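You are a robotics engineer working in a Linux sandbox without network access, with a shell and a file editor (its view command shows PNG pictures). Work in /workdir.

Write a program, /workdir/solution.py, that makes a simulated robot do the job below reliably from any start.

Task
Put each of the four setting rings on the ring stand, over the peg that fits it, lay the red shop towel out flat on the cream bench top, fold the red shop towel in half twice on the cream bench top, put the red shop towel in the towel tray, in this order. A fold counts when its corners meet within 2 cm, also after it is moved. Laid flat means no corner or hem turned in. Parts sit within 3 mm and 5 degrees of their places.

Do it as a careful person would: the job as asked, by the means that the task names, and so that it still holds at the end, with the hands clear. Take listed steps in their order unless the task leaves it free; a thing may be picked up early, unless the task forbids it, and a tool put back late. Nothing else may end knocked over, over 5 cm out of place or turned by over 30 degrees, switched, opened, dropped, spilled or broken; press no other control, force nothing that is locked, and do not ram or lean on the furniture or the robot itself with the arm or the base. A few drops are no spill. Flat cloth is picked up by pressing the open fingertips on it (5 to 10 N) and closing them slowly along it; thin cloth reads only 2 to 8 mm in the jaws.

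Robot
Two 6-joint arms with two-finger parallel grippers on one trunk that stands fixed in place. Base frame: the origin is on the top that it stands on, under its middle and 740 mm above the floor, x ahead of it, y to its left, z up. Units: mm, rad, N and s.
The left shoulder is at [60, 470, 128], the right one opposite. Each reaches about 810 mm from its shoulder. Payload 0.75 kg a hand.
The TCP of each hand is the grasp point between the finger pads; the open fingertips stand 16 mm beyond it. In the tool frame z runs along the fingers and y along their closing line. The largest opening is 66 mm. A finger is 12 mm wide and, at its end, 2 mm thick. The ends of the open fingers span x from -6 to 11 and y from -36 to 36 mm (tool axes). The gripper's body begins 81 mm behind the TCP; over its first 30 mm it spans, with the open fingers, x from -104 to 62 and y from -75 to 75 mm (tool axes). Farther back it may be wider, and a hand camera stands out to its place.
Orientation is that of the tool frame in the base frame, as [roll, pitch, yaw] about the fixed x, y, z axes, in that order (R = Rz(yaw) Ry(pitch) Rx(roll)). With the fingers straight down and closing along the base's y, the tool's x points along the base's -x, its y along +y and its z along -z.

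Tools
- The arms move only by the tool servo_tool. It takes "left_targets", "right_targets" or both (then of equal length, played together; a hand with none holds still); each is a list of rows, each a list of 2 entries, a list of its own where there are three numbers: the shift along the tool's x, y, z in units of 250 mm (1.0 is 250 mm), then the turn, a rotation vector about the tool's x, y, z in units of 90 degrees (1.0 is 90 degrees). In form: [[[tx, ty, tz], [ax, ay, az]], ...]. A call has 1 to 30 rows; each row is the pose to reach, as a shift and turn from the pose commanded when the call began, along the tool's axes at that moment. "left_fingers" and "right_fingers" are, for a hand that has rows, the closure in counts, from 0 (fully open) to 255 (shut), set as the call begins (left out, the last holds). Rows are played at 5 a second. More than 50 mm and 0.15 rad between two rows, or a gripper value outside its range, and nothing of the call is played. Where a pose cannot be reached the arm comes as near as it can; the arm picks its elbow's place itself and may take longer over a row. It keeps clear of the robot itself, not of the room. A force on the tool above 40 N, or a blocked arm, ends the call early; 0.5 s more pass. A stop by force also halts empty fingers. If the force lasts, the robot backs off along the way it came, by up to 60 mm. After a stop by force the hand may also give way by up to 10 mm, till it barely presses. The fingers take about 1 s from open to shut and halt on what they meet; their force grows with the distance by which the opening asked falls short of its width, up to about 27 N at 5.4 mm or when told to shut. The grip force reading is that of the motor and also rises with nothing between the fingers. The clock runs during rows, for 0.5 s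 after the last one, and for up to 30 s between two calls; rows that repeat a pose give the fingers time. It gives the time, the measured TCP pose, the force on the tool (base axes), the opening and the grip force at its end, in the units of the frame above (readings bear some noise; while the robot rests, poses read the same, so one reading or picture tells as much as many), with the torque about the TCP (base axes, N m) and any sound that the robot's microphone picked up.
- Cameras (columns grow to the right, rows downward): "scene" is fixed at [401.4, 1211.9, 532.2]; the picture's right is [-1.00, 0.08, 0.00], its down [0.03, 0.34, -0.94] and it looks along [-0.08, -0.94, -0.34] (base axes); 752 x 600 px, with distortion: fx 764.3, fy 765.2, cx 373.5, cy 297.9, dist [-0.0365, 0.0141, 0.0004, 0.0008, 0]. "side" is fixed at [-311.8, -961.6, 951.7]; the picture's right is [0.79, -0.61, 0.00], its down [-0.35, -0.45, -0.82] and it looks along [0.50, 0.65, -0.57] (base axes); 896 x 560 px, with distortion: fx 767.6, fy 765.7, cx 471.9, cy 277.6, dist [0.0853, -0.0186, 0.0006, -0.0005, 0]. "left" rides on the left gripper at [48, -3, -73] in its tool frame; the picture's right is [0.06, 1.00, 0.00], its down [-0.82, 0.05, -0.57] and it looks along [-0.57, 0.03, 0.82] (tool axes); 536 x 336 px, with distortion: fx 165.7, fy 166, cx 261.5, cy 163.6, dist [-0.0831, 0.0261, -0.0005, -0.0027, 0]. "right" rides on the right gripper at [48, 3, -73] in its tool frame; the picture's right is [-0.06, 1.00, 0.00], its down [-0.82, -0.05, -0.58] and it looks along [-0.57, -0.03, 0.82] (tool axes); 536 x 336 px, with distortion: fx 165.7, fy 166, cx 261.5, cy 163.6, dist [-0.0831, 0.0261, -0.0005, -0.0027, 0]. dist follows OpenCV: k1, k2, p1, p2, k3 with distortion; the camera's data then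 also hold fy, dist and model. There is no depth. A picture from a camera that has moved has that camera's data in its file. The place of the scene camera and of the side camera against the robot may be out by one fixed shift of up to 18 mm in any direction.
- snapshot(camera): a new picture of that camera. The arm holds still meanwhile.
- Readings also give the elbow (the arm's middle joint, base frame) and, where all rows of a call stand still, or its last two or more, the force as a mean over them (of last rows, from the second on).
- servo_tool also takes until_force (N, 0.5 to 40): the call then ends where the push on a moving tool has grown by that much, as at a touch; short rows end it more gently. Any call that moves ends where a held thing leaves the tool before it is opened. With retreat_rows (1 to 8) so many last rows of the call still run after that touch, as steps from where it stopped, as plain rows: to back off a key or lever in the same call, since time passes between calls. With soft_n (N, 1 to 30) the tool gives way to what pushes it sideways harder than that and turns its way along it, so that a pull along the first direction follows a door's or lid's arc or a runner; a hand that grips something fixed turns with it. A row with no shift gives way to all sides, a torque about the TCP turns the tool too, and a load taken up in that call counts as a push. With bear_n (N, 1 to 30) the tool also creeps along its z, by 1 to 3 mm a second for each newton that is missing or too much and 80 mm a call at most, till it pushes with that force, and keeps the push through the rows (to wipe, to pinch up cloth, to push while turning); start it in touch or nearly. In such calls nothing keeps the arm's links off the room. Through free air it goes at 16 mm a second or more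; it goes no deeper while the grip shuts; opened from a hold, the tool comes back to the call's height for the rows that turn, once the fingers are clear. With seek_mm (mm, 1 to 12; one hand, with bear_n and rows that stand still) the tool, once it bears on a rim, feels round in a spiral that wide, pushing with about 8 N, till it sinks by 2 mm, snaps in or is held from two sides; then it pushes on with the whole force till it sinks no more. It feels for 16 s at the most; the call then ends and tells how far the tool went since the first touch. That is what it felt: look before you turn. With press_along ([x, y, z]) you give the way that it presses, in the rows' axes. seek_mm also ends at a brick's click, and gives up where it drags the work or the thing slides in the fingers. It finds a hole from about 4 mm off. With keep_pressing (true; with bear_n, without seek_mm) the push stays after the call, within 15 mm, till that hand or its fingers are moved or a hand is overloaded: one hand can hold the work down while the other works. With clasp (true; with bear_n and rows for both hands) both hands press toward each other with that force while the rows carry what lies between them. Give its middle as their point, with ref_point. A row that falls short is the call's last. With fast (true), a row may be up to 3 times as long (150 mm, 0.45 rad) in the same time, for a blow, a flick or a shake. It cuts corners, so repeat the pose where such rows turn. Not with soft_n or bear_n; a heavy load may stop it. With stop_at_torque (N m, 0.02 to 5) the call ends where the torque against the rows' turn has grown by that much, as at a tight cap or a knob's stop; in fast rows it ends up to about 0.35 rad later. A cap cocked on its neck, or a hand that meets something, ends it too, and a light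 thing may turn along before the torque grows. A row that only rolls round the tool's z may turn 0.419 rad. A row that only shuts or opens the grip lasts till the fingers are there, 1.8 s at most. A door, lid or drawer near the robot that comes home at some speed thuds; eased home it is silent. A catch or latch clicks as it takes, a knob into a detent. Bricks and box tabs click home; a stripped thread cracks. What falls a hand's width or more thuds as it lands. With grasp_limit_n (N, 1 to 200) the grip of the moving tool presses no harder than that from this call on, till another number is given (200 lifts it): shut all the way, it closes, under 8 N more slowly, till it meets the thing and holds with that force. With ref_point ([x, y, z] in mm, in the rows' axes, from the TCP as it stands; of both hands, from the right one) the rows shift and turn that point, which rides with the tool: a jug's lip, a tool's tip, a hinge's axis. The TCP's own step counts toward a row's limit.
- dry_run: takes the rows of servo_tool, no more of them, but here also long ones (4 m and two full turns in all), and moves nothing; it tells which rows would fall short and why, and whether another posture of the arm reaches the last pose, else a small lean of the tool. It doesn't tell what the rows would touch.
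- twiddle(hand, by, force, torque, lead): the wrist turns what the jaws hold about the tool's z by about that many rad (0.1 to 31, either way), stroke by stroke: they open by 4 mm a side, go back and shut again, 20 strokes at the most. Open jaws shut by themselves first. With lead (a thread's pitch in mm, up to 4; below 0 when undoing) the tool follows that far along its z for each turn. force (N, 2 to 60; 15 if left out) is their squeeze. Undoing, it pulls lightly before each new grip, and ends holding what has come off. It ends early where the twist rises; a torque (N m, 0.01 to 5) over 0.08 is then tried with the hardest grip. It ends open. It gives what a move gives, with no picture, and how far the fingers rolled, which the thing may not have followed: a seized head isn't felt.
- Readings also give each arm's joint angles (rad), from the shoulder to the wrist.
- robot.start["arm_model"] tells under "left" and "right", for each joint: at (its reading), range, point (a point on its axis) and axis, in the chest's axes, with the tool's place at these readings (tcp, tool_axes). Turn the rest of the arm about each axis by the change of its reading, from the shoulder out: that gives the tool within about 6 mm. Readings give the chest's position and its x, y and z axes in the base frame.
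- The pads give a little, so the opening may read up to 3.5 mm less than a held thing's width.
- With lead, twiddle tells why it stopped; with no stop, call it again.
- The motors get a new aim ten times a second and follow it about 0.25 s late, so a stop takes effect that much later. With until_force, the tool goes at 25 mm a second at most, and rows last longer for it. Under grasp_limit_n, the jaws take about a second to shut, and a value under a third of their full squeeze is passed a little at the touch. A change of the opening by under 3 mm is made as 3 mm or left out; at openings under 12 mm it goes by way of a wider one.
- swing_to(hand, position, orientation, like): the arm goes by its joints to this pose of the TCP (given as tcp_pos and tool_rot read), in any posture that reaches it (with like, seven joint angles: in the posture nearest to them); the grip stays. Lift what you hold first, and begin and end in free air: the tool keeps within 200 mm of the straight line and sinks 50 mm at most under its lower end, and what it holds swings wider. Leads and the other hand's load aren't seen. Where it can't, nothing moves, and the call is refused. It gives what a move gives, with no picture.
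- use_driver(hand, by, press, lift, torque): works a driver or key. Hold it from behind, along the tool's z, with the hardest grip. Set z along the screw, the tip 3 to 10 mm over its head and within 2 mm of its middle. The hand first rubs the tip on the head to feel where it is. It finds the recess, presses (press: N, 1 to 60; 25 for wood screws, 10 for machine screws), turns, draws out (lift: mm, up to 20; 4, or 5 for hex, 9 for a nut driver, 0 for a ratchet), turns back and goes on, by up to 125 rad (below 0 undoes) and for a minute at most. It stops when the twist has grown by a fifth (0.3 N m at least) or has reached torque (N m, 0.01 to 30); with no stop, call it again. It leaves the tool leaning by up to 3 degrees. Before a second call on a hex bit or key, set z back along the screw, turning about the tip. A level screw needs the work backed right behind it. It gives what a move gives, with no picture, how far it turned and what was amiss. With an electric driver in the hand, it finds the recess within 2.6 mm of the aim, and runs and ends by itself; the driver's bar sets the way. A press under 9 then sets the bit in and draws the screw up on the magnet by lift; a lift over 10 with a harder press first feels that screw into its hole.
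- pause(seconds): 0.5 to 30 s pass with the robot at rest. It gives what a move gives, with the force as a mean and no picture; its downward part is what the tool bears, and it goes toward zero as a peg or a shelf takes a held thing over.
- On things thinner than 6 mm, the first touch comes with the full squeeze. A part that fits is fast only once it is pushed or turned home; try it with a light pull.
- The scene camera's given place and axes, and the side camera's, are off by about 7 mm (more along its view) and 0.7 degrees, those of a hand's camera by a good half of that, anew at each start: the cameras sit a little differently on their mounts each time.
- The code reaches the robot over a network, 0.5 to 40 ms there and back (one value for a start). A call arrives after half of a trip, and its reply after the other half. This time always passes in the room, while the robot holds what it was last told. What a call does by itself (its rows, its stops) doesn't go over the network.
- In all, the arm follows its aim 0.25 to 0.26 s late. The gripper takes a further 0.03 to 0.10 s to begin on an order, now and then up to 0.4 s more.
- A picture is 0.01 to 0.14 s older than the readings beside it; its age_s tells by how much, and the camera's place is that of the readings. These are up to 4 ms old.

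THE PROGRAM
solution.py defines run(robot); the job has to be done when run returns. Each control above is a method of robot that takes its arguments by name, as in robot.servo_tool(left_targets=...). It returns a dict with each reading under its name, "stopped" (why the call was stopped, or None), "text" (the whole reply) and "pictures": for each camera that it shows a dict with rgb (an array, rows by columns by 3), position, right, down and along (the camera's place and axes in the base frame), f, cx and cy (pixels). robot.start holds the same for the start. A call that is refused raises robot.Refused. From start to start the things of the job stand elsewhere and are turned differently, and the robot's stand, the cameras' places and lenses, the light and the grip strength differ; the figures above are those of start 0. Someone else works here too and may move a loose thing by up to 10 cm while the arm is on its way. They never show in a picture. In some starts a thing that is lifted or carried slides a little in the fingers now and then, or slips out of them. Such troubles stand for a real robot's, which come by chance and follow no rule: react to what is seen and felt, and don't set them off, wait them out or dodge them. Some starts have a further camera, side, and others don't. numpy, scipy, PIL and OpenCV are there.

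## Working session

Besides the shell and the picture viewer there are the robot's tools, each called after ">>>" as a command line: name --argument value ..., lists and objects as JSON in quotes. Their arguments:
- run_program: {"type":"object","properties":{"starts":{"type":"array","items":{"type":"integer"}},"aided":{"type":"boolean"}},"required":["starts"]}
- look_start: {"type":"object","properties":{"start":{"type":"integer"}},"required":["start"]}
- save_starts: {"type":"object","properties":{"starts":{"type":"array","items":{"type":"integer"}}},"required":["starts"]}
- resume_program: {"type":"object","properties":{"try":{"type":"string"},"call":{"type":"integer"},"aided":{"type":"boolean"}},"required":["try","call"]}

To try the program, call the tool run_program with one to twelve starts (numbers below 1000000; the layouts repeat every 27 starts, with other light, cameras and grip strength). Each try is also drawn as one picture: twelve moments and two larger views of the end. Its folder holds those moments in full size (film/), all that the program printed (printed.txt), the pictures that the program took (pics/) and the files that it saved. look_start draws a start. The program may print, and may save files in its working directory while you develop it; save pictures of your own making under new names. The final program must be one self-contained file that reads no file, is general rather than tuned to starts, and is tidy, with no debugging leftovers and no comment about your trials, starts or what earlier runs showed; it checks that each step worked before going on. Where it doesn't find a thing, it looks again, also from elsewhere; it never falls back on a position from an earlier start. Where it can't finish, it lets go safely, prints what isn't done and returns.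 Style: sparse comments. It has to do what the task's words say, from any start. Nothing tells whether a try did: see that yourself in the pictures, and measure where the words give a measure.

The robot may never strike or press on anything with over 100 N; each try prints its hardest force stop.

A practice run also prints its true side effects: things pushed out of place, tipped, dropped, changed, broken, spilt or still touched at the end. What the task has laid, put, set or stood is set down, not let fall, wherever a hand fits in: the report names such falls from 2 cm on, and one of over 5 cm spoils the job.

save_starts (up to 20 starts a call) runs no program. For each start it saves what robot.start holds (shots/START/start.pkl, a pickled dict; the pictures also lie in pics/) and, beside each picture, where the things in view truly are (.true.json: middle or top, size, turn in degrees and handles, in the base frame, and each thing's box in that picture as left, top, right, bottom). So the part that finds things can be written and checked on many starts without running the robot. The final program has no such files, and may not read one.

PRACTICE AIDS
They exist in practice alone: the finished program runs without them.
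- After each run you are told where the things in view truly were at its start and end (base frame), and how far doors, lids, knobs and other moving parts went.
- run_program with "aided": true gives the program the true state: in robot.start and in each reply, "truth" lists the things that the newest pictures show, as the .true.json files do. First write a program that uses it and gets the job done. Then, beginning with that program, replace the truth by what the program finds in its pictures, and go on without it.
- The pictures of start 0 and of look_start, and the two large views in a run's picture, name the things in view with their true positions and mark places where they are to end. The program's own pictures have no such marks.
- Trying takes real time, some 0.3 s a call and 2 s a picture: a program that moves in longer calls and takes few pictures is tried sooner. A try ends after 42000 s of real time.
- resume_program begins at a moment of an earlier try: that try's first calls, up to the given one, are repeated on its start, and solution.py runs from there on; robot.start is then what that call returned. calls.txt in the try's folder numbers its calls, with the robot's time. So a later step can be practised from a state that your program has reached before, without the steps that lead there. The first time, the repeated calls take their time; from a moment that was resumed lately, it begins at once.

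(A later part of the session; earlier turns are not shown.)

```bash
cd /workdir && wc -l src/*.py && cat src/f_towel.py
```

```text
   539 src/a_core.py
   116 src/b_calib.py
   317 src/c_scene.py
   345 src/d_rings.py
   167 src/e_shape.py
   651 src/f_towel.py
    45 src/g_job.py
  2180 total
# ---------------------------------------------------------------- the towel

AHEAD, LEFT = np.eye(2)
SIGN = {"left": 1.0, "right": -1.0}
OTHER = {"left": "right", "right": "left"}
FACING = {h: -SIGN[h] * np.pi / 2 for h in HANDS}
EAR = 48.0
FAR = 520.0
PATIENCE = 9000.0


class Towel:
    """Spreads the towel by its corners, then folds it by lifting each fold line and laying it down."""

    def __init__(self, rig, world):
        self.rig, self.world, self.arms = rig, world, rig.arms
        self.held, self.folds, self.stowed = set(), None, False

    @property
    def place(self):
        """The middle of the working area, beside the tray."""
        return np.array([280.0, max(35.0, self.world.tray[1] + 321.5)])

    @property
    def tray_hand(self):
        return min(HANDS, key=lambda h: self.arms[h].span(self.world.tray))

    # ---- looking

    def look(self, centre, hands=HANDS, back=215.0, height=225.0, z=2.0, within=np.inf):
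        """The outline from beside and above; again from elsewhere if the fingers hide some of it."""
        views, x = [], centre[0]
        for _ in range(3):
            goals = {}
            for h in hands:
                point = np.array([np.clip(x, 150, 480), np.clip(centre[1] + SIGN[h] * back, -600, 600)])
                heading = FACING[h] if SIGN[h] * point[1] < 330 else self.arms[h].outward(centre)
                goals[h] = reaching(self.arms[h], at(point, height), attitude(heading, -0.45))
            self.rig.travel(goals, floor=CLEAR, widths={h: OPEN for h in hands})
            views += [self.rig.look(h) for h in hands]
            shape = Shape(views, self.world, z)
            hidden = shape.hidden[shape.hidden[:, 0] < within, 0]
            if len(hidden) < 3:
                break
            x += 0.6 * (hidden[np.abs(hidden - x).argmax()] - x)
        return shape

    def look_closely(self, shape):
        """The outline again, with each corner seen from right above."""
        views = list(shape.views)
        for x in (-1, 1):
            spots = {h: shape.extreme(unit([x, SIGN[h]])) + [8 * x, 22 * SIGN[h]] for h in HANDS}
            self.rig.move({h: reaching(self.arms[h], at(p, 115), attitude(FACING[h], -0.1)) for h, p in spots.items()}, 42)
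            views += [self.rig.look(h) for h in HANDS]
        shape = Shape(views, self.world)  #DBG
        dbg_blunt(shape)  #DBG
        return shape  #DBG
        return Shape(views, self.world)

    def search(self):
        self.park(HANDS)
        try:
            return Shape(survey(self.rig), self.world, 10.0)
        except Lost:
            return Shape(survey(self.rig, rise=-40), self.world, 10.0)

    def find(self, centre, **view):
        """Look where the towel should be, or else everywhere."""
        try:
            shape = self.look(centre, **view)
            return shape if len(shape.hidden) < 40 else self.search()
        except Lost:
            return self.search()

    def park(self, hands):
        self.rig.travel({h: self.arms[h].rest for h in hands}, floor=CLEAR, rest=0)

    # ---- taking hold and letting go

    def room(self, T, width):
        return self.world.gap(carry(T, hand_points(width)), ["towel"]).min()

    def can_pinch(self, hand, T, width, other=None):
        return (self.arms[hand].reaches(T, 588) and self.room(T, width) > 7
                and (other is None or hand_gap(T, other) > 15))

    def single_pinch(self, hand, point, heading, width, turns=(0.0,)):
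        """The most upright pose at that point with both fingertips level, and its cost."""
        arm, other = self.arms[hand], self.arms[OTHER[hand]].true if self.held else None
        options = [(2 * abs(lean) + abs(turn) + 0.15 * abs(wrap(heading + turn + flip - arm.outward(point))),
                    heading + turn + flip, lean)
                   for turn in turns for flip in (0, np.pi) for lean in (0, 0.12, -0.12, 0.25, -0.25, 0.4, 0.55, 0.7)]
        for cost, turned, lean in sorted(options):
            T = tip_pose(at(point, 0), attitude(turned, lean))
            if self.can_pinch(hand, T, width, other):
                return cost, T
        return np.inf, None

    def pair_pinch(self, a, b, width, first=None):
        """Poses for both hands at two points, closing across the line between them; `first` stands upright at a."""
        options = []
        for points in [{h: a, OTHER[h]: b} for h in HANDS if first in (None, h)]:
            line = unit(points["right"] - points["left"])
            if line[1] > 0.45:
                continue
            choices = {}
            for h in HANDS:
                poses = [((5 if h == first else 1) * (abs(lean) + 3 * lean ** 2) + 0.2 * flip / np.pi,
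                          tip_pose(at(points[h], 0), attitude(bearing(SIGN[h] * line) + flip, lean)))
                         for flip in (0, np.pi) for lean in (0, 0.1, -0.1, 0.2, -0.2, 0.3, -0.3, 0.4, -0.4, 0.5, 0.6)]
                choices[h] = [(cost + 0.01 * max(self.arms[h].stretch(T) - 570, 0), T)
                              for cost, T in poses if self.can_pinch(h, T, width)]
            options += [(c + d, A, B) for c, A in choices["left"] for d, B in choices["right"]]
        for _, A, B in sorted(options, key=lambda option: option[0]):
            if hand_gap(A, B) > 18:
                return {"left": A, "right": B}
        return None

    def aside(self, hand, T):
        """The same attitude, higher and on that arm's own side."""
        return self.rig.raised(self.arms[hand], shifted(T, at(SIGN[hand] * 90 * LEFT, 0)), 110)

    def bear(self, widths, force, rows, slides=None, turn=0 * UP):
        """Push down while the fingers go to these widths and their tips slide and turn that far."""
        down, paths = unit(np.sum([-self.arms[h].true[2, :3] for h in widths], 0)), {}
        for h in widths:
            T, slide = self.arms[h].tool(self.arms[h].command), at(slides[h], 0) if slides else 0
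            paths[h] = [self.arms[h].joints(tip_pose(tip_of(T) + t * slide, rot(t * turn) @ T[:3, :3]))
                        for t in np.arange(1, rows + 1) / rows]
        self.rig.send(paths, widths, bear_n=force, press_along=down.tolist())

    def hover(self, poses, width, high, force=5.0):
        rig, opening = self.rig, dict(zip(poses, np.broadcast_to(width, len(poses))))
        above = {h: rig.raised(self.arms[h], T, T[2, 3] + high + 40) for h, T in poses.items()}
        if len(poses) == 2:
            rig.travel({h: self.aside(h, T) for h, T in poses.items()}, floor=110, widths=opening, rest=0)
            rig.move({h: [rig.raised(self.arms[h], T, 75), T] for h, T in above.items()}, rest=0)
        else:
            rig.travel(above, floor=CLEAR, widths=opening, rest=0)
        # a soft arm creeps outward as it presses
        rig.move({h: shifted(T, at((1 - 0.3 * force) * way(self.arms[h].outward(T[:3, 3])), high + 1))
                  for h, T in poses.items()}, step=6, rest=2)
        dbg_pinch('hover', rig, poses)  #DBG

    def gather(self, poses, width, force, high=3.0, least=1.5, most=OPEN):
        """Press the open fingertips on the cloth and shut them along it."""
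        rig, opening = self.rig, dict(zip(poses, np.broadcast_to(width, len(poses))))
        self.hover(poses, width, high, force)
        self.held |= set(poses)
        self.bear(opening, force, 8)
        dbg_pinch('pressed', rig, poses)  #DBG
        self.bear({h: 0 for h in poses}, force, 2)
        dbg_pinch('shut', rig, poses)  #DBG
        if not all(least <= self.arms[h].width <= most for h in poses):
            self.bear(opening, force, 4)
            self.withdraw(poses)
            raise Missed("the fingers didn't catch the towel")
        for h in poses:
            rig.get_in_step(h, shifted(poses[h], 14 * UP))

    def withdraw(self, hands):
        self.held -= set(hands)
        rig, goals = self.rig, {}
        for h in hands:
            T = self.arms[h].true
            clear = shifted(T, 45 * unit(UP - T[:3, 2]))
            goals[h] = [rig.raised(self.arms[h], T, clear[2, 3]) if not self.arms[h].reaches(clear) else clear]
        rig.move(goals, step=10, rest=0)
        if len(goals) == 2:
            rig.move({h: self.aside(h, g[0]) for h, g in goals.items()}, rest=0)

    def release(self, hands, width=24.0):
        self.rig.grip({h: width for h in hands}, rows=3)
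        self.withdraw(hands)

    def lowest(self, hand, xy, R):
        """How far down the fingertips can go there."""
        return next((z for z in (14.0, 35.0) if self.room(reaching(self.arms[hand], at(xy, z), R), 40) > 12), 58.0)

    def last_held(self, shape):
        return np.mean([self.arms[h].true[:2, 3] for h in self.held], 0) if self.held else shape.centre

    def let_go(self):
        """After trouble: lower what is still held and open both hands."""
        hands, goals = sorted(self.held), {}
        for h in hands:
            arm, point = self.arms[h], tip_of(self.arms[h].true)
            R = attitude(bearing(-arm.true[:2, 0]))
            goals[h] = reaching(arm, at(point, min(point[2], self.lowest(h, point, R))), R)
        for step in (lambda: self.rig.move(goals, step=20), lambda: self.release(hands, 40)) if hands else ():
            try:
                step()
            except Trouble as trouble:
                dbg('TROUBLE in let_go', trouble)  #DBG
                self.rig.pause()
        self.held = set()

    def sweep(self, origins, attitudes, direction, path, step=20.0):
        """Carry the hands in step through distances along a direction and heights."""
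        path = list(path)
        self.rig.move({h: [reaching(self.arms[h], at(p + s * direction, z), attitudes[h]) for s, z in path]
                       for h, p in origins.items()}, step=step)

    def abreast(self, x, apart):
        return {h: np.array([x, self.place[1] + SIGN[h] * apart / 2]) for h in HANDS}

    def lift_route(self, hand, goals, height, R, turn=0.0):
        """Up and over to the goals, the hands keeping their distance; this one turns so far and ends in attitude R."""
        arm = self.arms[hand]
        first = np.mean([tip_of(self.arms[h].true)[:2] for h in goals], 0)
        last, start = np.mean(list(goals.values()), 0), tip_of(arm.true)
        spoke, unturned = start[:2] - first, pose(0, rot_z(-turn) @ R)
        swing = wrap(bearing(goals[hand] - last) - bearing(spoke))
        return [reaching(arm, at(first + t * (last - first) + rot_z(t * swing)[:2, :2] @ spoke, max(start[2], z * height)),
                         rot_z(t * turn) @ blend(arm.true, unturned, t)[:3, :3])
                for t, z in ((0.02, 0.25), (0.15, 0.55), (0.3, 0.75), (0.45, 0.87), (0.6, 0.94), (0.8, 0.98), (1, 1))]

    def hoist(self, origins, direction, path, turn):
        """Lift to the start of a path, turning the hands as nearly by `turn` as the rest of it allows."""
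        starts = {h: p + path[0][0] * direction for h, p in origins.items()}
        choices = {h: [] for h in starts}
        for h, off, lean in itertools.product(starts, np.arange(-21, 22) * 0.3, (0.0, 0.3, 0.55)):
            arm = self.arms[h]
            if abs(turn + off) > 4.8:
                continue
            R = attitude(bearing(-arm.true[:2, 0]) + turn + off, lean, FACING[h])
            route = self.lift_route(h, starts, path[0][1], R, turn + off)
            route += [reaching(arm, at(origins[h] + s * direction, max(z, 58)), R) for s, z in path[1:]]
            if arm.can_follow([arm.true] + route[1:]) and min(self.room(T, 10) for T in route[1:]) > 8:
                twist = abs(off) if len(starts) == 2 else abs(wrap(off)) + 0.05 * abs(turn + off)
                choices[h].append((twist + lean, R, route))
        for choice in sorted(itertools.product(*choices.values()), key=lambda c: sum(hand[0] for hand in c))[:400]:
            costs, attitudes, routes = zip(*choice)
            if len(routes) == 1 or min(map(hand_gap, *routes)) > 12:
                dbg('  hoist', turn, np.array(costs))  #DBG
                self.rig.move({h: route[:1 - len(path)] for h, route in zip(starts, routes)}, step=25)
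                return dict(zip(starts, attitudes))
        raise Trouble("no room to lift the towel")

    def between(self):
        return tip_of(self.arms["left"].true) - tip_of(self.arms["right"].true)

    def hoist_abreast(self, x, direction, path):
        """Lift with both hands, the line between them along y; gives their attitudes and their distance."""
        apart, turn = norm(self.between()), wrap(np.pi / 2 - bearing(self.between()))
        return self.hoist(self.abreast(x, apart), direction, path, turn), apart

    def fling(self, ends, attitudes, direction, path, low=None):
        """Land the towel with a swing, as a hem that comes straight down tucks under; then draw it out."""
        self.rig.pause(1.0)
        self.rig.follow({h: [self.arms[h].joints(reaching(self.arms[h], at(p + s * direction, z), attitudes[h]))
                             for s, z in path[1:]] for h, p in ends.items()}, fast=True)
        dbg('  flung', len(path), [tip_of(self.arms[h].true).round() for h in ends], STATE['t'] - STATE['t0'])  #DBG
        dbg_snap('flung')  #DBG
        low = low or max(self.lowest(h, ends[h], attitudes[h]) for h in ends)
        self.sweep(ends, attitudes, direction, [(-20, max(low, 36)), (0, low)], 25)

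    def stretch(self):
        """Draw the hands apart until the towel is taut between them."""
        for _ in range(8):
            before = norm(self.between())
            if before > 300:
                break
            self.rig.move({h: shifted(arm.true, at(12 * SIGN[h] * LEFT, 0)) for h, arm in self.arms.items()}, step=6)
            dbg('  stretch', '-', before, norm(self.between()), [a.force for a in self.arms.values()])  #DBG
            if norm(self.between()) - before < 19.5:
                break
        return norm(self.between()) - 4

    def smooth_off(self, width, direction):
        """Open on the bench, which flattens the pinch, and draw the slack out from behind it."""
        opening = {h: width + 2 for h in HANDS}
        self.bear({h: 0 for h in HANDS}, 5, 5)
        self.bear(opening, 5, 5)
        self.bear(opening, 4, 6, {h: 26 * direction + 5 * SIGN[h] * LEFT for h in HANDS})
        self.withdraw(HANDS)

    # ---- spreading

    def tip_grips(self, hand, shape, tip, attempt, toward=None):
        """Ways to pinch the hem beside a tip; after two misses, with one finger on the bench."""
        for turn, (extra, ear) in itertools.product((1, -1), enumerate((EAR, EAR + 22, EAR + 52))):
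            width = 44 + 10 * (attempt % 2)
            depth, spot, out = shape.beside(tip, turn, ear + width / 2 - 22, width)
            if attempt % 4 < 2:
                cost, T = self.single_pinch(hand, spot, bearing(out), width, (0.0, 0.25, -0.25))
< truncated lines 296-382 >
...th, turns):
        """A pose at `start` from which the hand can slide that far."""
        end = max(start, start + slide, key=lambda p: norm(p - self.place))
        T = self.single_pinch(hand, end, heading, width, turns)[1]
        if T is None:
            raise Trouble("a corner of the towel is out of reach")
        return shifted(T, at(start - end, 0))

    def uncurl(self, shape, k):
        """One finger holds while the other strokes a corner open; half a pinch then bends its crease back."""
        corner, out, lack = shape.ear(k)
        hand, width = HANDS[int(corner[1] < shape.centre[1])], np.clip(2 * lack + 2, 38, OPEN)
        tilt, half = 2.1 / width * at(across(out), 0), width / 2
        dbg('OP uncurl', corner, out, lack)  #DBG
        T = self.fingertip(hand, corner - (width + 10) * out, half * out, bearing(across(out)), width, (0.0, 0.2, -0.2))
        self.hover({hand: tip_pose(tip_of(T), rot(-tilt) @ T[:3, :3])}, 0, 4)
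        self.bear({hand: 0}, 5, 6)
        dbg_curl(self, hand, corner, out)  #DBG
        self.bear({hand: width}, 5, 7, {hand: (half + 3) * out})
        dbg_curl(self, hand, corner, out)  #DBG
        view, spot = self.rig.look(hand), tip_of(self.arms[hand].true)[:2] + (half - 5) * out
        if is_red(view.sample(view.tones(), at(spot, 1))):
            self.bear({hand: width}, 7, 3, turn=1.1 * tilt)
            self.bear({hand: width - 30}, 7, 4, {hand: -15 * out})
            dbg_curl(self, hand, corner, out)  #DBG
            self.bear({hand: width}, 5, 4, {hand: 20 * out})
            dbg_curl(self, hand, corner, out)  #DBG
            dbg('CRIMPED')  #DBG
        self.withdraw([hand])
        return shape.centre

    def square(self, shape):
        """Slide two opposite corners to where they belong."""
        middle = shape.corners.mean(0)
        centre, outs = np.clip(middle, self.place - [25, 12], self.place + [110, 25]), np.sign(shape.corners - middle)
        slides = centre + (SIDE / 2 + 2) * outs - shape.corners
        spots = shape.corners - 24 * unit(shape.corners - middle)
        k = np.sum((slides * outs).reshape(2, 2, 2), (0, 2)).argmax()
        ends = dict(zip(HANDS, sorted((k, k + 2), key=lambda j: -outs[j, 1])))
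        dbg('OP square', slides[list(ends.values())].round().tolist())  #DBG
        self.hover({h: self.fingertip(h, spots[j], slides[j], self.arms[h].outward(spots[j]), 0, (0, 0.4, -0.4, 0.8, -0.8))
                    for h, j in ends.items()}, 0, 4)
        shut, rows = dict.fromkeys(HANDS, 0), int(norm(slides[[k, k + 2]]).max() / 7) + 3
        self.bear(shut, 5, 6)
        self.bear(shut, 5, rows, {h: slides[j] + 4 * unit(slides[j]) for h, j in ends.items()})
        return centre

    def tidy(self, shape, doubled):
        """Open the corners, but for those of a doubled hem, and square up; gives the outline and whether it lies flat."""
        stroked, squared = {}, 0
        while True:
            shape = self.look_closely(shape)
            blunt, ways = shape.blunt(), np.sign(shape.corners - shape.centre)
            curled = [k for k in np.argsort(-blunt)
                      if ways[k] @ doubled <= 0 and SHARP - 1.5 < blunt[k] < stroked.get(tuple(ways[k]), np.inf) - 2]
            flat = blunt.max() < SHARP and shape.is_folded(0)
            neat = flat and abs(shape.skew()) < 4.5 and abs(shape.side(AHEAD).out[1]) < 0.045
            if curled:
                stroked[tuple(ways[curled[0]])] = blunt[curled[0]]
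                centre = self.uncurl(shape, curled[0])
            elif neat or squared == 3 or doubled.any() or shape.area < 0.93 or blunt.max() > SHARP + 1.5:
                return shape, flat
            else:
                squared += 1
                centre = self.square(shape)
            dbg_keep(self, 'tidy')  #DBG
            shape = self.find(centre)

    def spread(self, shape):
        """Gives the towel's outline once it lies flat."""
        suspect, over, laid, misses, stalls, best = np.zeros(2), False, 0, 0, 0, 0.0
        laid = STATE.get('laid', 0)  #DBG
        while self.rig.time < PATIENCE:
            dbg('spread', 0, 'area', shape.area, shape.measure())  #DBG
            try:
                if (shape.area > (0.85 if over else 0.94 if laid else 0.98) and not misses
                        and abs(shape.side(AHEAD).out[1]) < 0.35):
                    shape, flat = self.tidy(shape, over * suspect)
                    if flat:
                        return shape
                    if laid and shape.blunt().max() > SHARP:
                        suspect = 2 * unit(shape.corners[shape.blunt().argmax()] - shape.centre)
                stalls, best = (0, shape.area) if shape.area > best + 0.04 else (stalls + (misses not in (1, 2)), best)
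                width = 38 + 6 * min(misses, 2)
                inset, poses = width / 2 + 4, None
                if shape.area > 0.45 and stalls < (9 if shape.area > 0.75 else 1):
                    poses, out = self.hem_grips(shape, (1 + 3 * over) * suspect, width, inset, 20 + 7 * (misses % 3))
                if np.mean(self.over_tray(shape.inside) > 0) > 0.2:
                    self.fetch(shape)
                    centre, best = self.place + [140, 0], 0.0
                elif poses is not None:
                    # what has curled under does so again, unless the towel is turned over
                    turn = shape.area > 0.8 and laid > (shape.area < 0.92)
                    dbg('OP ' + ('flip' if turn else 'plain'))  #DBG
                    suspect, over = self.lay_by_hem(poses, out, width, inset, turn), turn
                    laid = 0 if over else 1 + laid * (shape.area > 0.8)
                    centre = self.place + [60 + 75 * suspect[0], 0]
                else:
                    self.unfurl(shape, misses)
                    suspect, over, laid, centre, best = AHEAD, False, 0, self.place + [100, 0], 0.0
                misses = 0
            except Trouble as trouble:
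                dbg('TROUBLE', trouble)  #DBG
                misses += 1
                centre = self.last_held(shape)
                self.let_go()
            dbg_keep(self, 'spread')  #DBG
            shape = self.inspect(centre, 0)
        raise Trouble("the towel doesn't lie flat")

    # ---- folding

    def pinch_fold(self, ends, width, force, high, least, first=None):
        poses = self.pair_pinch(*ends, np.max(width), first)
        if poses is None:
            raise Trouble("the fold line is out of reach")
        self.gather(poses, width, force, high, least, 7.2)
        return poses

    def grip_deeper(self, hand, poses):
        """Raise a ridge and take it again lower down, so that the inner layer is held too."""
        self.rig.move({h: shifted(T, 24 * UP) for h, T in poses.items()}, step=10)
        dbg_stack('raised', self)  #DBG
        for width, height in ((30, 10), (38, 3)):
            self.rig.grip({hand: width}, rows=2)
            self.rig.move({hand: shifted(poses[hand], height * UP)}, step=8)
            self.rig.grip({hand: 0}, rows=2)
            dbg_stack('again', self)  #DBG
            if self.arms[hand].width > 2.75:
                break
        if min(arm.width for arm in self.arms.values()) < 1.5:
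            raise Missed("the fingers didn't catch the fold")

    def land_fold(self, ends, attitudes, direction, higher=None):
        """Swing a hanging fold out behind and lay it down, the fingers pointing along it."""
        def routes(path):
            return {h: [reaching(arm, at(ends[h] + s * direction, z + 14 * (h == higher and z > 30)),
                                 rot(0.45 * min(1, -s / 140) * at(across(direction), 0)) @ attitudes[h])
                        for s, z in path] for h, arm in self.arms.items()}

        self.rig.move(routes(DRAPE[:1]), step=18)
        self.rig.pause(0.7)
        dbg_snap('hang5')  #DBG
        if higher: dbg_stack('carried', self)  #DBG
        self.rig.follow({h: list(map(self.arms[h].joints, route)) for h, route in routes(DRAPE[1:-2]).items()}, fast=True)
        self.rig.move(routes(DRAPE[-2:]), step=18)
        self.release(HANDS)

    def first_fold(self, shape, misses):
        self.pinch_fold([shape.side(d * LEFT).middle(16) - 2 * AHEAD for d in (1, -1)], 44 + 2 * misses, 8 + misses, 3, 1.0)
        attitudes, apart = self.hoist_abreast(358.0, AHEAD, DRAPE)
        self.land_fold(self.abreast(358.0, apart), attitudes, AHEAD)
        return self.place + 10 * AHEAD

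    def second_fold(self, shape, misses):
        hand, other, edge, crease = self.tray_hand, OTHER[self.tray_hand], shape.side(-AHEAD), shape.side(AHEAD)
        direction = unit(edge.point(edge.length - 25, 0) - edge.point(25, 0))
        inward, near = across(direction), edge.middle(21) - 2.5 * direction
        far = near + inward * ((crease.middle(10) - near) @ inward)
        widths = np.array([46 if h == hand else 48 for h in HANDS])
        dbg_stack('before', self, direction)  #DBG
        poses = self.pinch_fold((near, far), widths + misses, 8 + misses, 4, 1.5, hand)
        self.grip_deeper(hand, poses)
        starts, attitudes = {hand: near, other: far + 5 * inward}, {h: T[:3, :3] for h, T in poses.items()}
        self.rig.move({h: [reaching(self.arms[h], at(p, z + 14 * (h == other)), attitudes[h]) for z in (40, 100, 165)]
                       for h, p in starts.items()}, step=18)
        travel = ((self.place - near) @ direction + 30) * direction
        self.land_fold({h: p + travel for h, p in starts.items()}, attitudes, direction, other)
        dbg_stack('released', self)  #DBG
        return self.settle(shape.centre + travel - 75 * direction)

    def take_crease(self, shape, misses):
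        """Pinch the middle of the last crease; gives the hand's upright pose there and the way out."""
        hand, crease, width = self.tray_hand, shape.side(-LEFT), 28 + 5 * misses
        T = self.single_pinch(hand, crease.middle(3 + 4 * misses), bearing(crease.along), width)[1]
        if T is None:
            raise Trouble("the folded towel is out of reach")
        self.rig.make_room(hand)
        # a narrow bite with the outer finger on the bench doesn't pull the top layer back
        tilt = rot((0.25, 0.1, 0, 0)[misses] * at(crease.along, 0))
        self.gather({hand: tip_pose(tip_of(T), tilt @ T[:3, :3])}, width, 7, 6)
        return T, crease.out

    def settle(self, centre):
        """Raise the last crease and draw it a little way along the bench, which evens the layers out."""
        hand = self.tray_hand
        for misses in range(3):
            shape = self.inspect(centre, 2)
            dbg_stage(self, 'loose', shape)  #DBG
            if not shape.is_folded(2, 9):
                break
            try:
                T, out = self.take_crease(shape, misses)
            except Missed:
                dbg('TROUBLE missed the crease')  #DBG
                continue
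            self.sweep({hand: tip_of(T)[:2]}, {hand: T[:3, :3]}, out, [(8, 40), (24, 70), (50, 45), (72, 14)], 14)
            self.release([hand])
            dbg_stack('settled', self)  #DBG
            return shape.centre + 72 * out
        return centre

    # ---- the tray

    def check_tray(self):
        rig, world, hand = self.rig, self.world, self.tray_hand
        rig.make_room(hand)
        rig.travel({hand: look_pose(self.arms[hand], at(world.tray, 0), 230)}, floor=CLEAR, widths={hand: OPEN})
        place, agree, share = fit_outline([rig.look(hand)], tray_outline, world.tray, (5, 5, 0.1), (14, 7, 3))
        dbg('tray', place - world.tray, agree, share)  #DBG
        if agree > 15 and share > 0.4:
            world.tray = place
        elif "tray" in look_around(rig, world):
            raise Lost("can't find the towel tray")

    def over_tray(self, xy):
        """How far inside the tray's rim."""
        return -box_gap(at(xy, 0), self.world.tray, TRAY_HALF, 1e3)

    def stow(self, shape, misses):
        """Take the folded towel by its last crease and draw it over the rim into the tray."""
        self.check_tray()
        T, out = self.take_crease(shape, misses)
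        hand, tray, first = self.tray_hand, self.world.tray, tip_of(T)[:2]
        direction = max(way(tray[2] + np.arange(4) * np.pi / 2), key=lambda d: d @ out)
        R = rot_z(bearing(direction) - bearing(out)) @ attitude(bearing(-T[:2, 0]))
        rim = tray[:2] - (TRAY_HALF[0] + 25) * direction
        self.rig.move({hand: [reaching(self.arms[hand], at(first + t * (rim - first), z), blend(T, pose(0, R), t)[:3, :3])
                              for t, z in ((0.2, 45), (0.6, 68), (1, 75))]}, step=14)
        self.sweep({hand: tray[:2]}, {hand: R}, direction, [(-20, 75), (30, 50), (76, 20)], 14)
        self.release([hand])
        dbg_stack('stowed', self)  #DBG
        return tray[:2]

    def fetch(self, shape):
        """Take the towel off the tray again."""
        hand, inside = self.tray_hand, self.over_tray(shape.inside)
        best = np.minimum(shape.depth(shape.inside[::9]), np.abs(inside[::9]) - 20).argmax()
        spot = shape.inside[::9][best]
        heading = self.arms[hand].outward(spot)
        self.park([OTHER[hand]])
        self.gather({hand: reaching(self.arms[hand], at(spot, 4), attitude(heading))}, 50, 9, 14)
        self.trail(hand, AHEAD)
        self.release([hand], 40)

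    # ---- step by step

    def inspect(self, centre, folds):
        if self.over_tray(centre) > -30:
            self.park([OTHER[self.tray_hand]])
            return self.find(centre, hands=[self.tray_hand], back=-45, z=9)
        return self.find(centre, back=195, height=170, z=5) if folds >= 2 else self.find(centre)

    def finish(self):
        """After each step the outline tells whether to go on, to try again or to begin anew."""
        shape, misses = self.search(), 0
        while self.rig.time < PATIENCE + 500:
            if self.folds is None:
                shape, self.folds, misses = self.spread(shape), 0, 0
                dbg_stage(self, 'flat', shape)  #DBG
            try:
                centre = (self.first_fold, self.second_fold, self.stow)[self.folds](shape, misses)
                aim, misses = self.folds + 1, misses + 1
            except Trouble as trouble:
                dbg('TROUBLE', trouble)  #DBG
                centre = self.last_held(shape)
                aim, misses = self.folds, misses + 1
                self.let_go()
            shape = self.inspect(centre, aim)
            dbg_stage(self, 'step%d' % aim, shape)  #DBG
            inside = self.over_tray(shape.rim)
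            if self.folds == 2 and shape.is_folded(2) and inside.min() > 0:
                self.stowed = True
                return
            if self.folds < 2 and aim > self.folds and shape.is_folded(aim):
                self.folds, misses = aim, 0
            elif misses > 3 or inside.max() > 0 or not shape.is_folded(self.folds):
                self.folds = None
        raise Trouble("the towel doesn't stay neatly folded")
```

```bash
cd /workdir && cat src/e_shape.py src/g_job.py
```

```text
# ---------------------------------------------------------------- the towel's outline

SIDE = 308.0
FLAT, WHOLE, HALF = (301, 323), (294, 323), (142, 169)
SHARP = 7.0


class Shape:
    """The towel as seen from above, with the four-cornered figure that fits it best."""

    def __init__(self, views, world, z=2.0):
        grid = Grid(world.low, world.high, 1.5)
        points, total, weights = grid.points(z), 0.0, 1e-12
        for view in views:
            tone = view.sample(view.unhidden(0.5), points, np.nan)
            weight = np.isfinite(tone[..., 0]) * (view.eye[2] / norm(points - view.eye)) ** 10 / view.eye[2] ** 2
            total, weights = total + np.nan_to_num(tone) * weight[..., None], weights + weight
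        mask = largest(grow(grow(is_red(total / weights[..., None]), 2), -2))
        if mask.sum() * grid.cell ** 2 < 4000:
            raise Lost("can't see the towel")
        rim = max(cv2.findContours(mask.astype(np.uint8), cv2.RETR_EXTERNAL, cv2.CHAIN_APPROX_NONE)[0], key=len)
        self.rim = grid.place(rim[:, 0, ::-1])
        self.views, self.grid, self.mask = views, grid, grid.polygon(self.rim)
        self.hidden = self.rim[grid.value(grow(weights < 1e-11, 3), self.rim) > 0.5]
        self.inside = grid.xy[self.mask]
        self.centre, self.area = self.inside.mean(0), len(self.inside) * (grid.cell / SIDE) ** 2
        turn = rectangle_of(grid, self.mask)[0][2]
        self.corners = np.array([self.extreme(way(turn + (k + 0.5) * np.pi / 2)) for k in range(4)])
        self.sides = [Side(self.rim, self.corners[k - 1], self.corners[k]) for k in range(4)]
        dbg_shape(self, total / weights[..., None])  #DBG

    def extreme(self, direction):
        reach = self.rim @ direction
        return self.rim[reach > reach.max() - 1.2].mean(0) + 2 * direction

    def side(self, direction):
        return max(self.sides, key=lambda side: side.out @ direction)

    def straights(self):
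        """Fairly straight stretches of the outline that are no longer than a hem."""
        bends = np.vstack([cv2.approxPolyDP(self.rim.astype(np.float32), 5, True)[:, 0], self.corners])
        sides = [Side(self.rim, a, b) for a, b in itertools.permutations(bends, 2) if 205 < norm(a - b) < SIDE + 20]
        return [side for side in sides if side.bow < 22 and np.ptp(side.s[np.abs(side.t) < 22]) < SIDE + 30]

    def depth(self, xy):
        inner = cv2.distanceTransform(self.mask.astype(np.uint8), cv2.DIST_L2, 5) * self.grid.cell
        return self.grid.value(inner, xy)

    def beside(self, tip, turn, ear, width):
        """A spot just inside the outline, `ear` from a tip going one way round, and the way out there."""
        rim = np.roll(self.rim, -norm(self.rim - tip).argmin(), 0)[::turn]
        first, last = [np.argmax(norm(rim - tip) > ear + d * width / 2) for d in (-1, 1)]
        ends, out = rim[[first, last]], across(unit(rim[last] - rim[first]))
        spots = [(self.depth(ends - inset * d).min(), ends.mean(0) - inset * d, d)
                 for d in (out, -out) for inset in (6, 10, 14)]
        return max(spots, key=lambda spot: spot[0])

    def box(self):
        """Where the lines of the four sides meet."""
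        lines = [side.line() for side in self.sides]
        return np.array([np.linalg.lstsq([a[:2], b[:2]], [a[2], b[2]], rcond=None)[0]
                         for a, b in zip(lines, lines[1:] + lines[:1])])

    def measure(self):
        """The lengths of the sides, the most that a corner lacks and the most that a side strays."""
        box = self.box()
        lacks = max(norm(self.rim - corner).min() for corner in box)
        strays = max(Side(self.rim, box[k - 1], box[k]).bow for k in range(4))
        return norm(box - np.roll(box, 1, 0)), lacks, strays

    def blunt(self, depth=28.0):
        """About how much is missing from the tip of each corner."""
        depths = [(corner - self.inside) @ unit(corner - self.centre) for corner in self.corners]
        return np.array([np.sqrt(np.sum(d < d.min() + depth)) * self.grid.cell - depth for d in depths])

    def ear(self, k):
        """Where a corner would lie if it were flat, the way out to there and how far that is."""
        corner = self.box()[k]
        lack = norm(self.rim - corner)
        foot = self.rim[lack < lack.min() + 1.5].mean(0)
        return corner, unit(corner - foot + 10 * unit(corner - self.centre)), lack.min()

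    def skew(self):
        """How far two opposite sides are shifted against each other."""
        first, second = norm(self.corners[:2] - self.corners[2:])
        return (first - second) / np.sqrt(2)

    def is_folded(self, folds, slack=0.0):
        """Whether this is the neat outline of the towel folded so many times."""
        lengths, lacks, strays = self.measure()
        low, high = np.transpose([HALF] * 2 * folds + [WHOLE if folds else FLAT] * (4 - 2 * folds))
        faults = np.r_[low - np.sort(lengths), np.sort(lengths) - high, max(lacks, strays) - (12.5 if folds else 11)]
        return faults.max() < slack


class Side:
    """A stretch of the outline between two corners, counterclockwise."""

    def __init__(self, rim, start, end):
        self.start, self.length, self.along = start, norm(end - start), unit(end - start)
        self.out = -across(self.along)
        self.s, self.t = (rim - start) @ self.along, (rim - start) @ self.out
        self.bow = max(abs(self.offset(s)) for s in np.linspace(0.04, 0.96, 24) * self.length)

    def offset(self, s):
        near = np.abs(self.s - s) < 2
        return self.t[near].max() if near.any() else -SIDE

    def line(self):
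        """Outward normal and offset of the line along the middle of this stretch."""
        s = np.linspace(0.15, 0.85, 20) * self.length
        slope, offset = np.polyfit(s, [self.offset(k) for k in s], 1)
        normal = unit(self.out - slope * self.along)
        return np.r_[normal, normal @ (self.start + offset * self.out)]

    def point(self, s, inset):
        t = np.median([self.offset(s + d) for d in (-14, -7, 0, 7, 14)])
        return self.start + s * self.along + (t - inset) * self.out

    def middle(self, inset):
        """Halfway between the neighbouring sides."""
        s = self.s[(self.t < -10) & (self.t > -45)]
        ends = [part for part in (s[s < self.length / 4], s[s > self.length * 3 / 4]) if len(part)]
        return self.point(np.mean([np.median(e) for e in ends]) if len(ends) == 2 else self.length / 2, inset)


# middle and half size of the parts of a hand, in its tool frame
HAND_BOXES = np.array([[0, 0, -7, 9, 40, 23], [0, 0, -55, 20, 60, 26], [0, 0, -96, 35, 75, 15],
                       [-62, 0, -115, 63, 25, 35], [32, 0, -90, 32, 20, 25], [0, 0, -185, 42, 42, 75]], float)
HAND_CLOUD = np.vstack([box[:3] + box[3:] * list(itertools.product((-1, 0, 1), repeat=3)) for box in HAND_BOXES])


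def hand_gap(A, B):
    """Room between two hands."""
    clouds = np.vstack([carry(invert(A) @ B, HAND_CLOUD), carry(invert(B) @ A, HAND_CLOUD)])
    return solid_gap(np.abs(clouds[:, None] - HAND_BOXES[:, :3]) - HAND_BOXES[:, 3:]).min()


def tip_pose(point, R):
    return pose(np.asarray(point, float) - TIP * R[:, 2], R)


def tip_of(T):
    return carry(T, [0, 0, TIP])


def reaching(arm, point, R):
    """The fingertips at a point, leaning out from the shoulder as far as reach demands."""
    axis = at(across(way(arm.outward(point))), 0)
    for lean in np.arange(0, 1.5, 0.02):
        T = tip_pose(point, rot(-lean * axis) @ R)
        if arm.stretch(T) < 580:
            break
    return T


# distances and heights that swing a hanging fold out and bring it down with its lower end dragging
DRAPE = [(-190, 160), (-260, 160), (-160, 115), (-90, 80), (-45, 55), (-12, 30), (0, 14)]


def swing(length):
    """Distances and heights, one a row, that swing so long a cloth out behind and bring it down aslant."""
    top = length + 45
    out = [(s, top) for s in (-55, -120, -220, -320)[int(length < 300):]]
    return out + [(-215, top - 0.28 * length), (-190, top - 0.28 * length - min(125, 0.5 * length))]




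# ---------------------------------------------------------------- the job

def get_bearings(rig, world):
    for rise in (0, -40, 30):
        views = survey(rig, rise)
        if calibrate(rig.arms, views):
            missing = world.read(views)
            dbg('missing', missing)  #DBG
            if not {"bench", "tray", "stand"} & set(missing):
                return
    raise Trouble("can't make out the bench, the ring stand and the towel tray")


def left_undone(world, towel):
    steps = [("the %s ring on its peg" % name, i in world.seated) for i, name in enumerate(RINGS)]
    steps += [("the towel laid flat", towel.folds is not None), ("the towel folded twice", towel.folds == 2),
              ("the towel in the tray", towel.stowed)]
    return [step for step, done in steps if not done]


def run(robot):
    robot = dbg_begin(robot)  #DBG
    rig = Rig(robot)
    world = World(rig.arms)
    rings, towel = Rings(rig, world), Towel(rig, world)

    def work():
        get_bearings(rig, world)
        rings.seat_all()
        dbg_keep(towel, 'rings', rings)  #DBG
        rings.move_aside(at(towel.place - [10, 0], 0), np.array([280, 235]))
        dbg_keep(towel, 'aside', rings)  #DBG
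        towel.finish()

    for step in (work, rings.free_hand, towel.let_go, rings.put_back, lambda: towel.park(HANDS)):
        try:
            step()
        except Trouble as trouble:
            dbg('FAILED', trouble)  #DBG
            print("Stopped:", trouble)
    undone = left_undone(world, towel)
    dbg_end(world, rings, undone)  #DBG
    print("Not done: " + ", ".join(undone) if undone else "Done.")
```

```bash
cd /workdir && sed -n 290,385p src/f_towel.py; cat dev/x_w4.py; cat dev/x_k3.py; cat dev/f2.py; cat dev/f3.py; ls dev
```

```text
            if T is not None:
                yield cost, hand, T, width, out

    def take(self, grips):
        """Pinch in the best of these ways; gives the hand and the way out of the cloth there."""
        grips = list(grips)
        if not grips:
            raise Trouble("the towel is out of reach")
        _, hand, T, width, out = min(grips, key=lambda grip: grip[0])
        if not self.held:
            self.park([OTHER[hand]])
        self.gather({hand: T}, width, 8, high=6)
        return hand, out

    def take_outermost(self, shape, attempt):
        tips = [shape.extreme(direction) for direction in compass(12)]
        return self.take((cost - 0.04 * norm(tip - shape.centre), *grip)
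                         for tip in tips for h in HANDS for cost, *grip in self.tip_grips(h, shape, tip, attempt))

    def trail(self, hand, out):
        """Let the towel hang from one hand and draw it out along the bench, so that a corner comes last."""
        end = {hand: self.abreast(FAR, 90.0)[hand]}
        attitudes = self.hoist(end, AHEAD, swing(380) + [(0, 0)], -bearing(out))
        dbg_snap('hang1')  #DBG
        self.fling(end, attitudes, AHEAD, swing(380))

    def draw_out(self, hand):
        """Raise a trailed towel that has buckled and lay it down at its full length."""
        end, path = {hand: self.abreast(FAR, 90.0)[hand]}, [(-300, 330), (-170, 230), (-20, 50), (0, 20)]
        self.sweep(end, self.hoist(end, AHEAD, path, 0.0), AHEAD, path[1:], 35)

    def unfurl(self, shape, attempt):
        """Hang the towel by two opposite corners and lay it down again, its hems trailing."""
        holder, out = self.take_outermost(shape, attempt)
        self.trail(holder, out)
        free = OTHER[holder]
        for attempt in range(4):
            shape = self.look(self.place + [60, 0], [free], 190, within=FAR - 130)
            if not attempt and shape.extreme(-AHEAD)[0] > FAR - 235:
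                dbg('OP redraw')  #DBG
                self.park([free])
                self.draw_out(holder)
                shape = self.look(self.place + [60, 0], [free], 190, within=FAR - 130)
            try:
                self.take(self.tip_grips(free, shape, shape.extreme(-AHEAD), attempt, self.arms[holder].true[:2, 3]))
                break
            except Missed:
                if attempt == 3:
                    raise
        attitudes, _ = self.hoist_abreast(470.0, AHEAD, swing(230) + [(0, 0)])
        apart = self.stretch()
        dbg_snap('hang2')  #DBG
        self.fling(self.abreast(470.0, apart), attitudes, AHEAD, swing(230))
        self.release(HANDS, 40)

    def hem_grips(self, shape, suspect, width, inset, ear):
        """Poses near both ends of what looks most like a hem, and its way out."""
        def merit(hem):
            return min(hem.length, SIDE) - 3 * hem.bow - 20 * hem.out @ suspect + 20 * abs(hem.out[0])

        for hem in sorted(shape.straights(), key=merit, reverse=True):
            spots = np.array([hem.point(s, inset) for s in np.linspace(ear, hem.length - ear, 80)])
            spots = spots[shape.depth(spots - width / 2 * hem.out) > 12]
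            poses = self.pair_pinch(spots[0], spots[-1], width) if len(spots) > 50 else None
            dbg('  hem', hem.start, 'length', hem.length, 'bow', hem.bow, 'out', hem.out, merit(hem), poses is not None)  #DBG
            if poses is not None:
                return poses, hem.out
        return None, None

    def lay_by_hem(self, poses, out, width, inset, over):
        """Lift the towel by one hem and draw it out along x, turned over if asked; gives the way it went."""
        self.gather(poses, width, 8)
        direction = AHEAD * np.sign(across(-out if over else out) @ self.between()[:2])
        end, path = 512.0 if direction[0] > 0 else 155.0, swing(SIDE - inset - 15)
        attitudes, apart = self.hoist_abreast(end, direction, path + [(0, 0)])
        dbg_snap('hang3')  #DBG
        self.fling(self.abreast(end, apart), attitudes, direction, path, 9)
        if over:
            self.release(HANDS, 30)
        else:
            self.smooth_off(width, direction)
        return direction

    def fingertip(self, hand, start, slide, heading, width, turns):
        """A pose at `start` from which the hand can slide that far."""
        end = max(start, start + slide, key=lambda p: norm(p - self.place))
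        T = self.single_pinch(hand, end, heading, width, turns)[1]
        if T is None:
            raise Trouble("a corner of the towel is out of reach")
        return shifted(T, at(start - end, 0))

    def uncurl(self, shape, k):
        """One finger holds while the other strokes a corner open; half a pinch then bends its crease back."""
        corner, out, lack = shape.ear(k)
        hand, width = HANDS[int(corner[1] < shape.centre[1])], np.clip(2 * lack + 2, 38, OPEN)
        tilt, half = 2.1 / width * at(across(out), 0), width / 2
_inspect=Towel.inspect; _finish=Towel.finish
def peek(T,s,h):
    p=s.extreme(unit([-1,1])); arm=T.arms[h]; n=0
    for point,z,hd,lean in ((s.centre+[0,25*SIGN[h]],75,FACING[h] if h=='left' else arm.outward(p),-0.25),(p+[-10,10],35,-0.8,-0.1),(p+[-22,22],22 if h=='left' else 45,-0.8,0.55)):
        G=tip_pose(at(point,z),attitude(hd,lean))
        if arm.reaches(G,595) and T.room(G,66)>6:
            T.rig.travel({h:G},floor=70); v=T.rig.look(h); dbg('PEEK',n,h,p.round())
        n+=1
    T.withdraw([h])
def _spy(s,c,f):
    if STATE['t']>LIMIT and not f: raise Trouble('time')
    r=_inspect(s,c,f)
    if 0:
        try: peek(s,r,'left')
        except Trouble as e: dbg('peek',e)
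    return r
def _again(s):
    while 1:
        _finish(s); dbg('FINISHED')
        if STATE['t']>LIMIT-150: return
        s.folds=None
Towel.inspect=_spy; Towel.finish=_again; LIMIT=900
def run0(robot):
    T=quick(robot)
    try: T.finish(); dbg('END done')
    except Trouble as e: dbg('FAILED',e)
def run0(robot):
    v=NEXT(); T=load(robot,v.pop('ck')); s=Shape([T.rig.look(h) for h in HANDS],T.world)
    for op in v['ops']:
        if isinstance(op,dict): NIP.update(op)
        elif op in (1,2,3): s=T.inspect((T.first_fold,T.second_fold,T.stow)[op-1](s,0),op); dbg_stage(T,'step%d'%op,s)
import sys,re,glob
for d in sorted(sum([glob.glob('runs/%s_*'%a) for a in sys.argv[1:]],[])):
    c=0; on=0
    for l in open(d+'/log.txt').read().splitlines():
        g=lambda k:re.search(k+r' (\S+)',l)[1]; n=l.split()[0][1:] if l.strip() else ''
        if 'STACK before' in l: print('\n'+d[-3:]+'@'+n,end=' '); c=0; on=1
        elif 'STACK again' in l: print('w'+re.search(r'\[(\S+), (\S+)\] long',l)[2],end=' ')
        elif 'STACK carried' in l:
            c+=1
            if c==1: pass
        elif 'STACK released' in l: print('rel',g('long'),g('side'),'=',g('MAX'),end=' ')
        elif 'STACK settled' in l or 'STACK stowed' in l: print('>',g('long'),g('side'),g(' z'),end=' ')
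        elif on and re.search('STAGE (step[23]|loose)',l): m=re.search(r'max (\d+).*seen \[(.*?)\] lacks (\d+) strays (\d+)',l); print('|',l.split()[3][-1]+':',m[1],'L%d l%s s%s'%(max(eval(m[2])),m[3],m[4]),end=' ')
        elif on and 'TROUBLE' in l: print('!',end='')
        elif 'spread' in l: on=0
print()
import sys,re,glob,numpy as np
R=[];S=[]
for d in sorted(sum([glob.glob('runs/%s_*'%a) for a in sys.argv[1:]],[])):
    for l in open(d+'/log.txt').read().splitlines():
        g=lambda k:eval(re.search(k+r' (\S+)',l)[1])
        if 'STACK released' in l: r=[g('long'),g('side'),g(' z')]; n=l.split()[0]; R.append(r)
        if 'STACK stowed' in l: s=[g('long'),g('side'),g(' z')]; S.append([r,s]); print(d[5:]+n,str(r).replace(' ',''),'->',str(s).replace(' ',''))
S=np.array(S); R=np.array(R); R=R[np.ptp(R[:,0],axis=1)<32]
np.set_printoptions(precision=1,suppress=True)
print(np.median(S,0),(S[:,1]-S[:,0]).std(0))
for b in range(-1,6):
    P=np.stack([R[:,0]+b*np.array([1,1,-1,-1]),R[:,1],R[:,2]],-1); m=np.linalg.norm(P[:,None]-P[:,:,None],axis=-1).max((1,2)); print(b,m.mean().round(1),(m>19.5).sum(),len(m))
__pycache__
after.py
apex.py
apex1.py
bad.py
batch.py
build.py
chain.py
chain2.py
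cz.py
dbg.py
dec.py
ed.py
edges.py
f1.py
f1b.py
f2.py
f3.py
face.py
fake.py
first.py
fit.py
fit2.py
fr.py
go.sh
hem.py
inner.py
k1.py
land.py
last.sh
lay.py
layouts.py
lays.py
lib.py
mont.py
off.py
peeks.py
pinches.py
play.py
play2.py
q.py
r.sh
raw.py
res.sh
rot2.py
see.sh
seq.py
sfm.py
shear.py
sol.py
stk.py
stk2.py
t1.py
t10.py
t11.py
t12.py
t13.py
t2.py
t3.py
t4.py
t5.py
t6.py
t7.py
t8.py
t9.py
trace.py
trans.py
trans2.py
unf.py
unf2.py
vis.py
x_c1.py
x_c10.py
x_c11.py
x_c12.py
x_c2.py
x_c3.py
x_c4.py
x_c5.py
x_c6.py
x_c7.py
x_c8.py
x_c9.py
x_cal.py
x_e1.py
x_e10.py
x_e2.py
x_e3.py
x_e4.py
x_e5.py
x_e6.py
x_e7.py
x_e8.py
x_e9.py
x_f1.py
x_f2.py
x_f3.py
x_f4.py
x_f5.py
x_f6.py
x_full.py
x_g1.py
x_g2.py
x_g3.py
x_g4.py
x_g5.py
x_k1.py
x_k2.py
x_k3.py
x_k4.py
x_l1.py
x_m1.py
x_q.py
x_r1.py
x_r2.py
x_s1.py
x_s2.py
x_s3.py
x_set.py
x_t1.py
x_tmp.py
x_w1.py
x_w2.py
x_w3.py
x_w4.py
xlib.py
xlib_old.py
zoom.py
```

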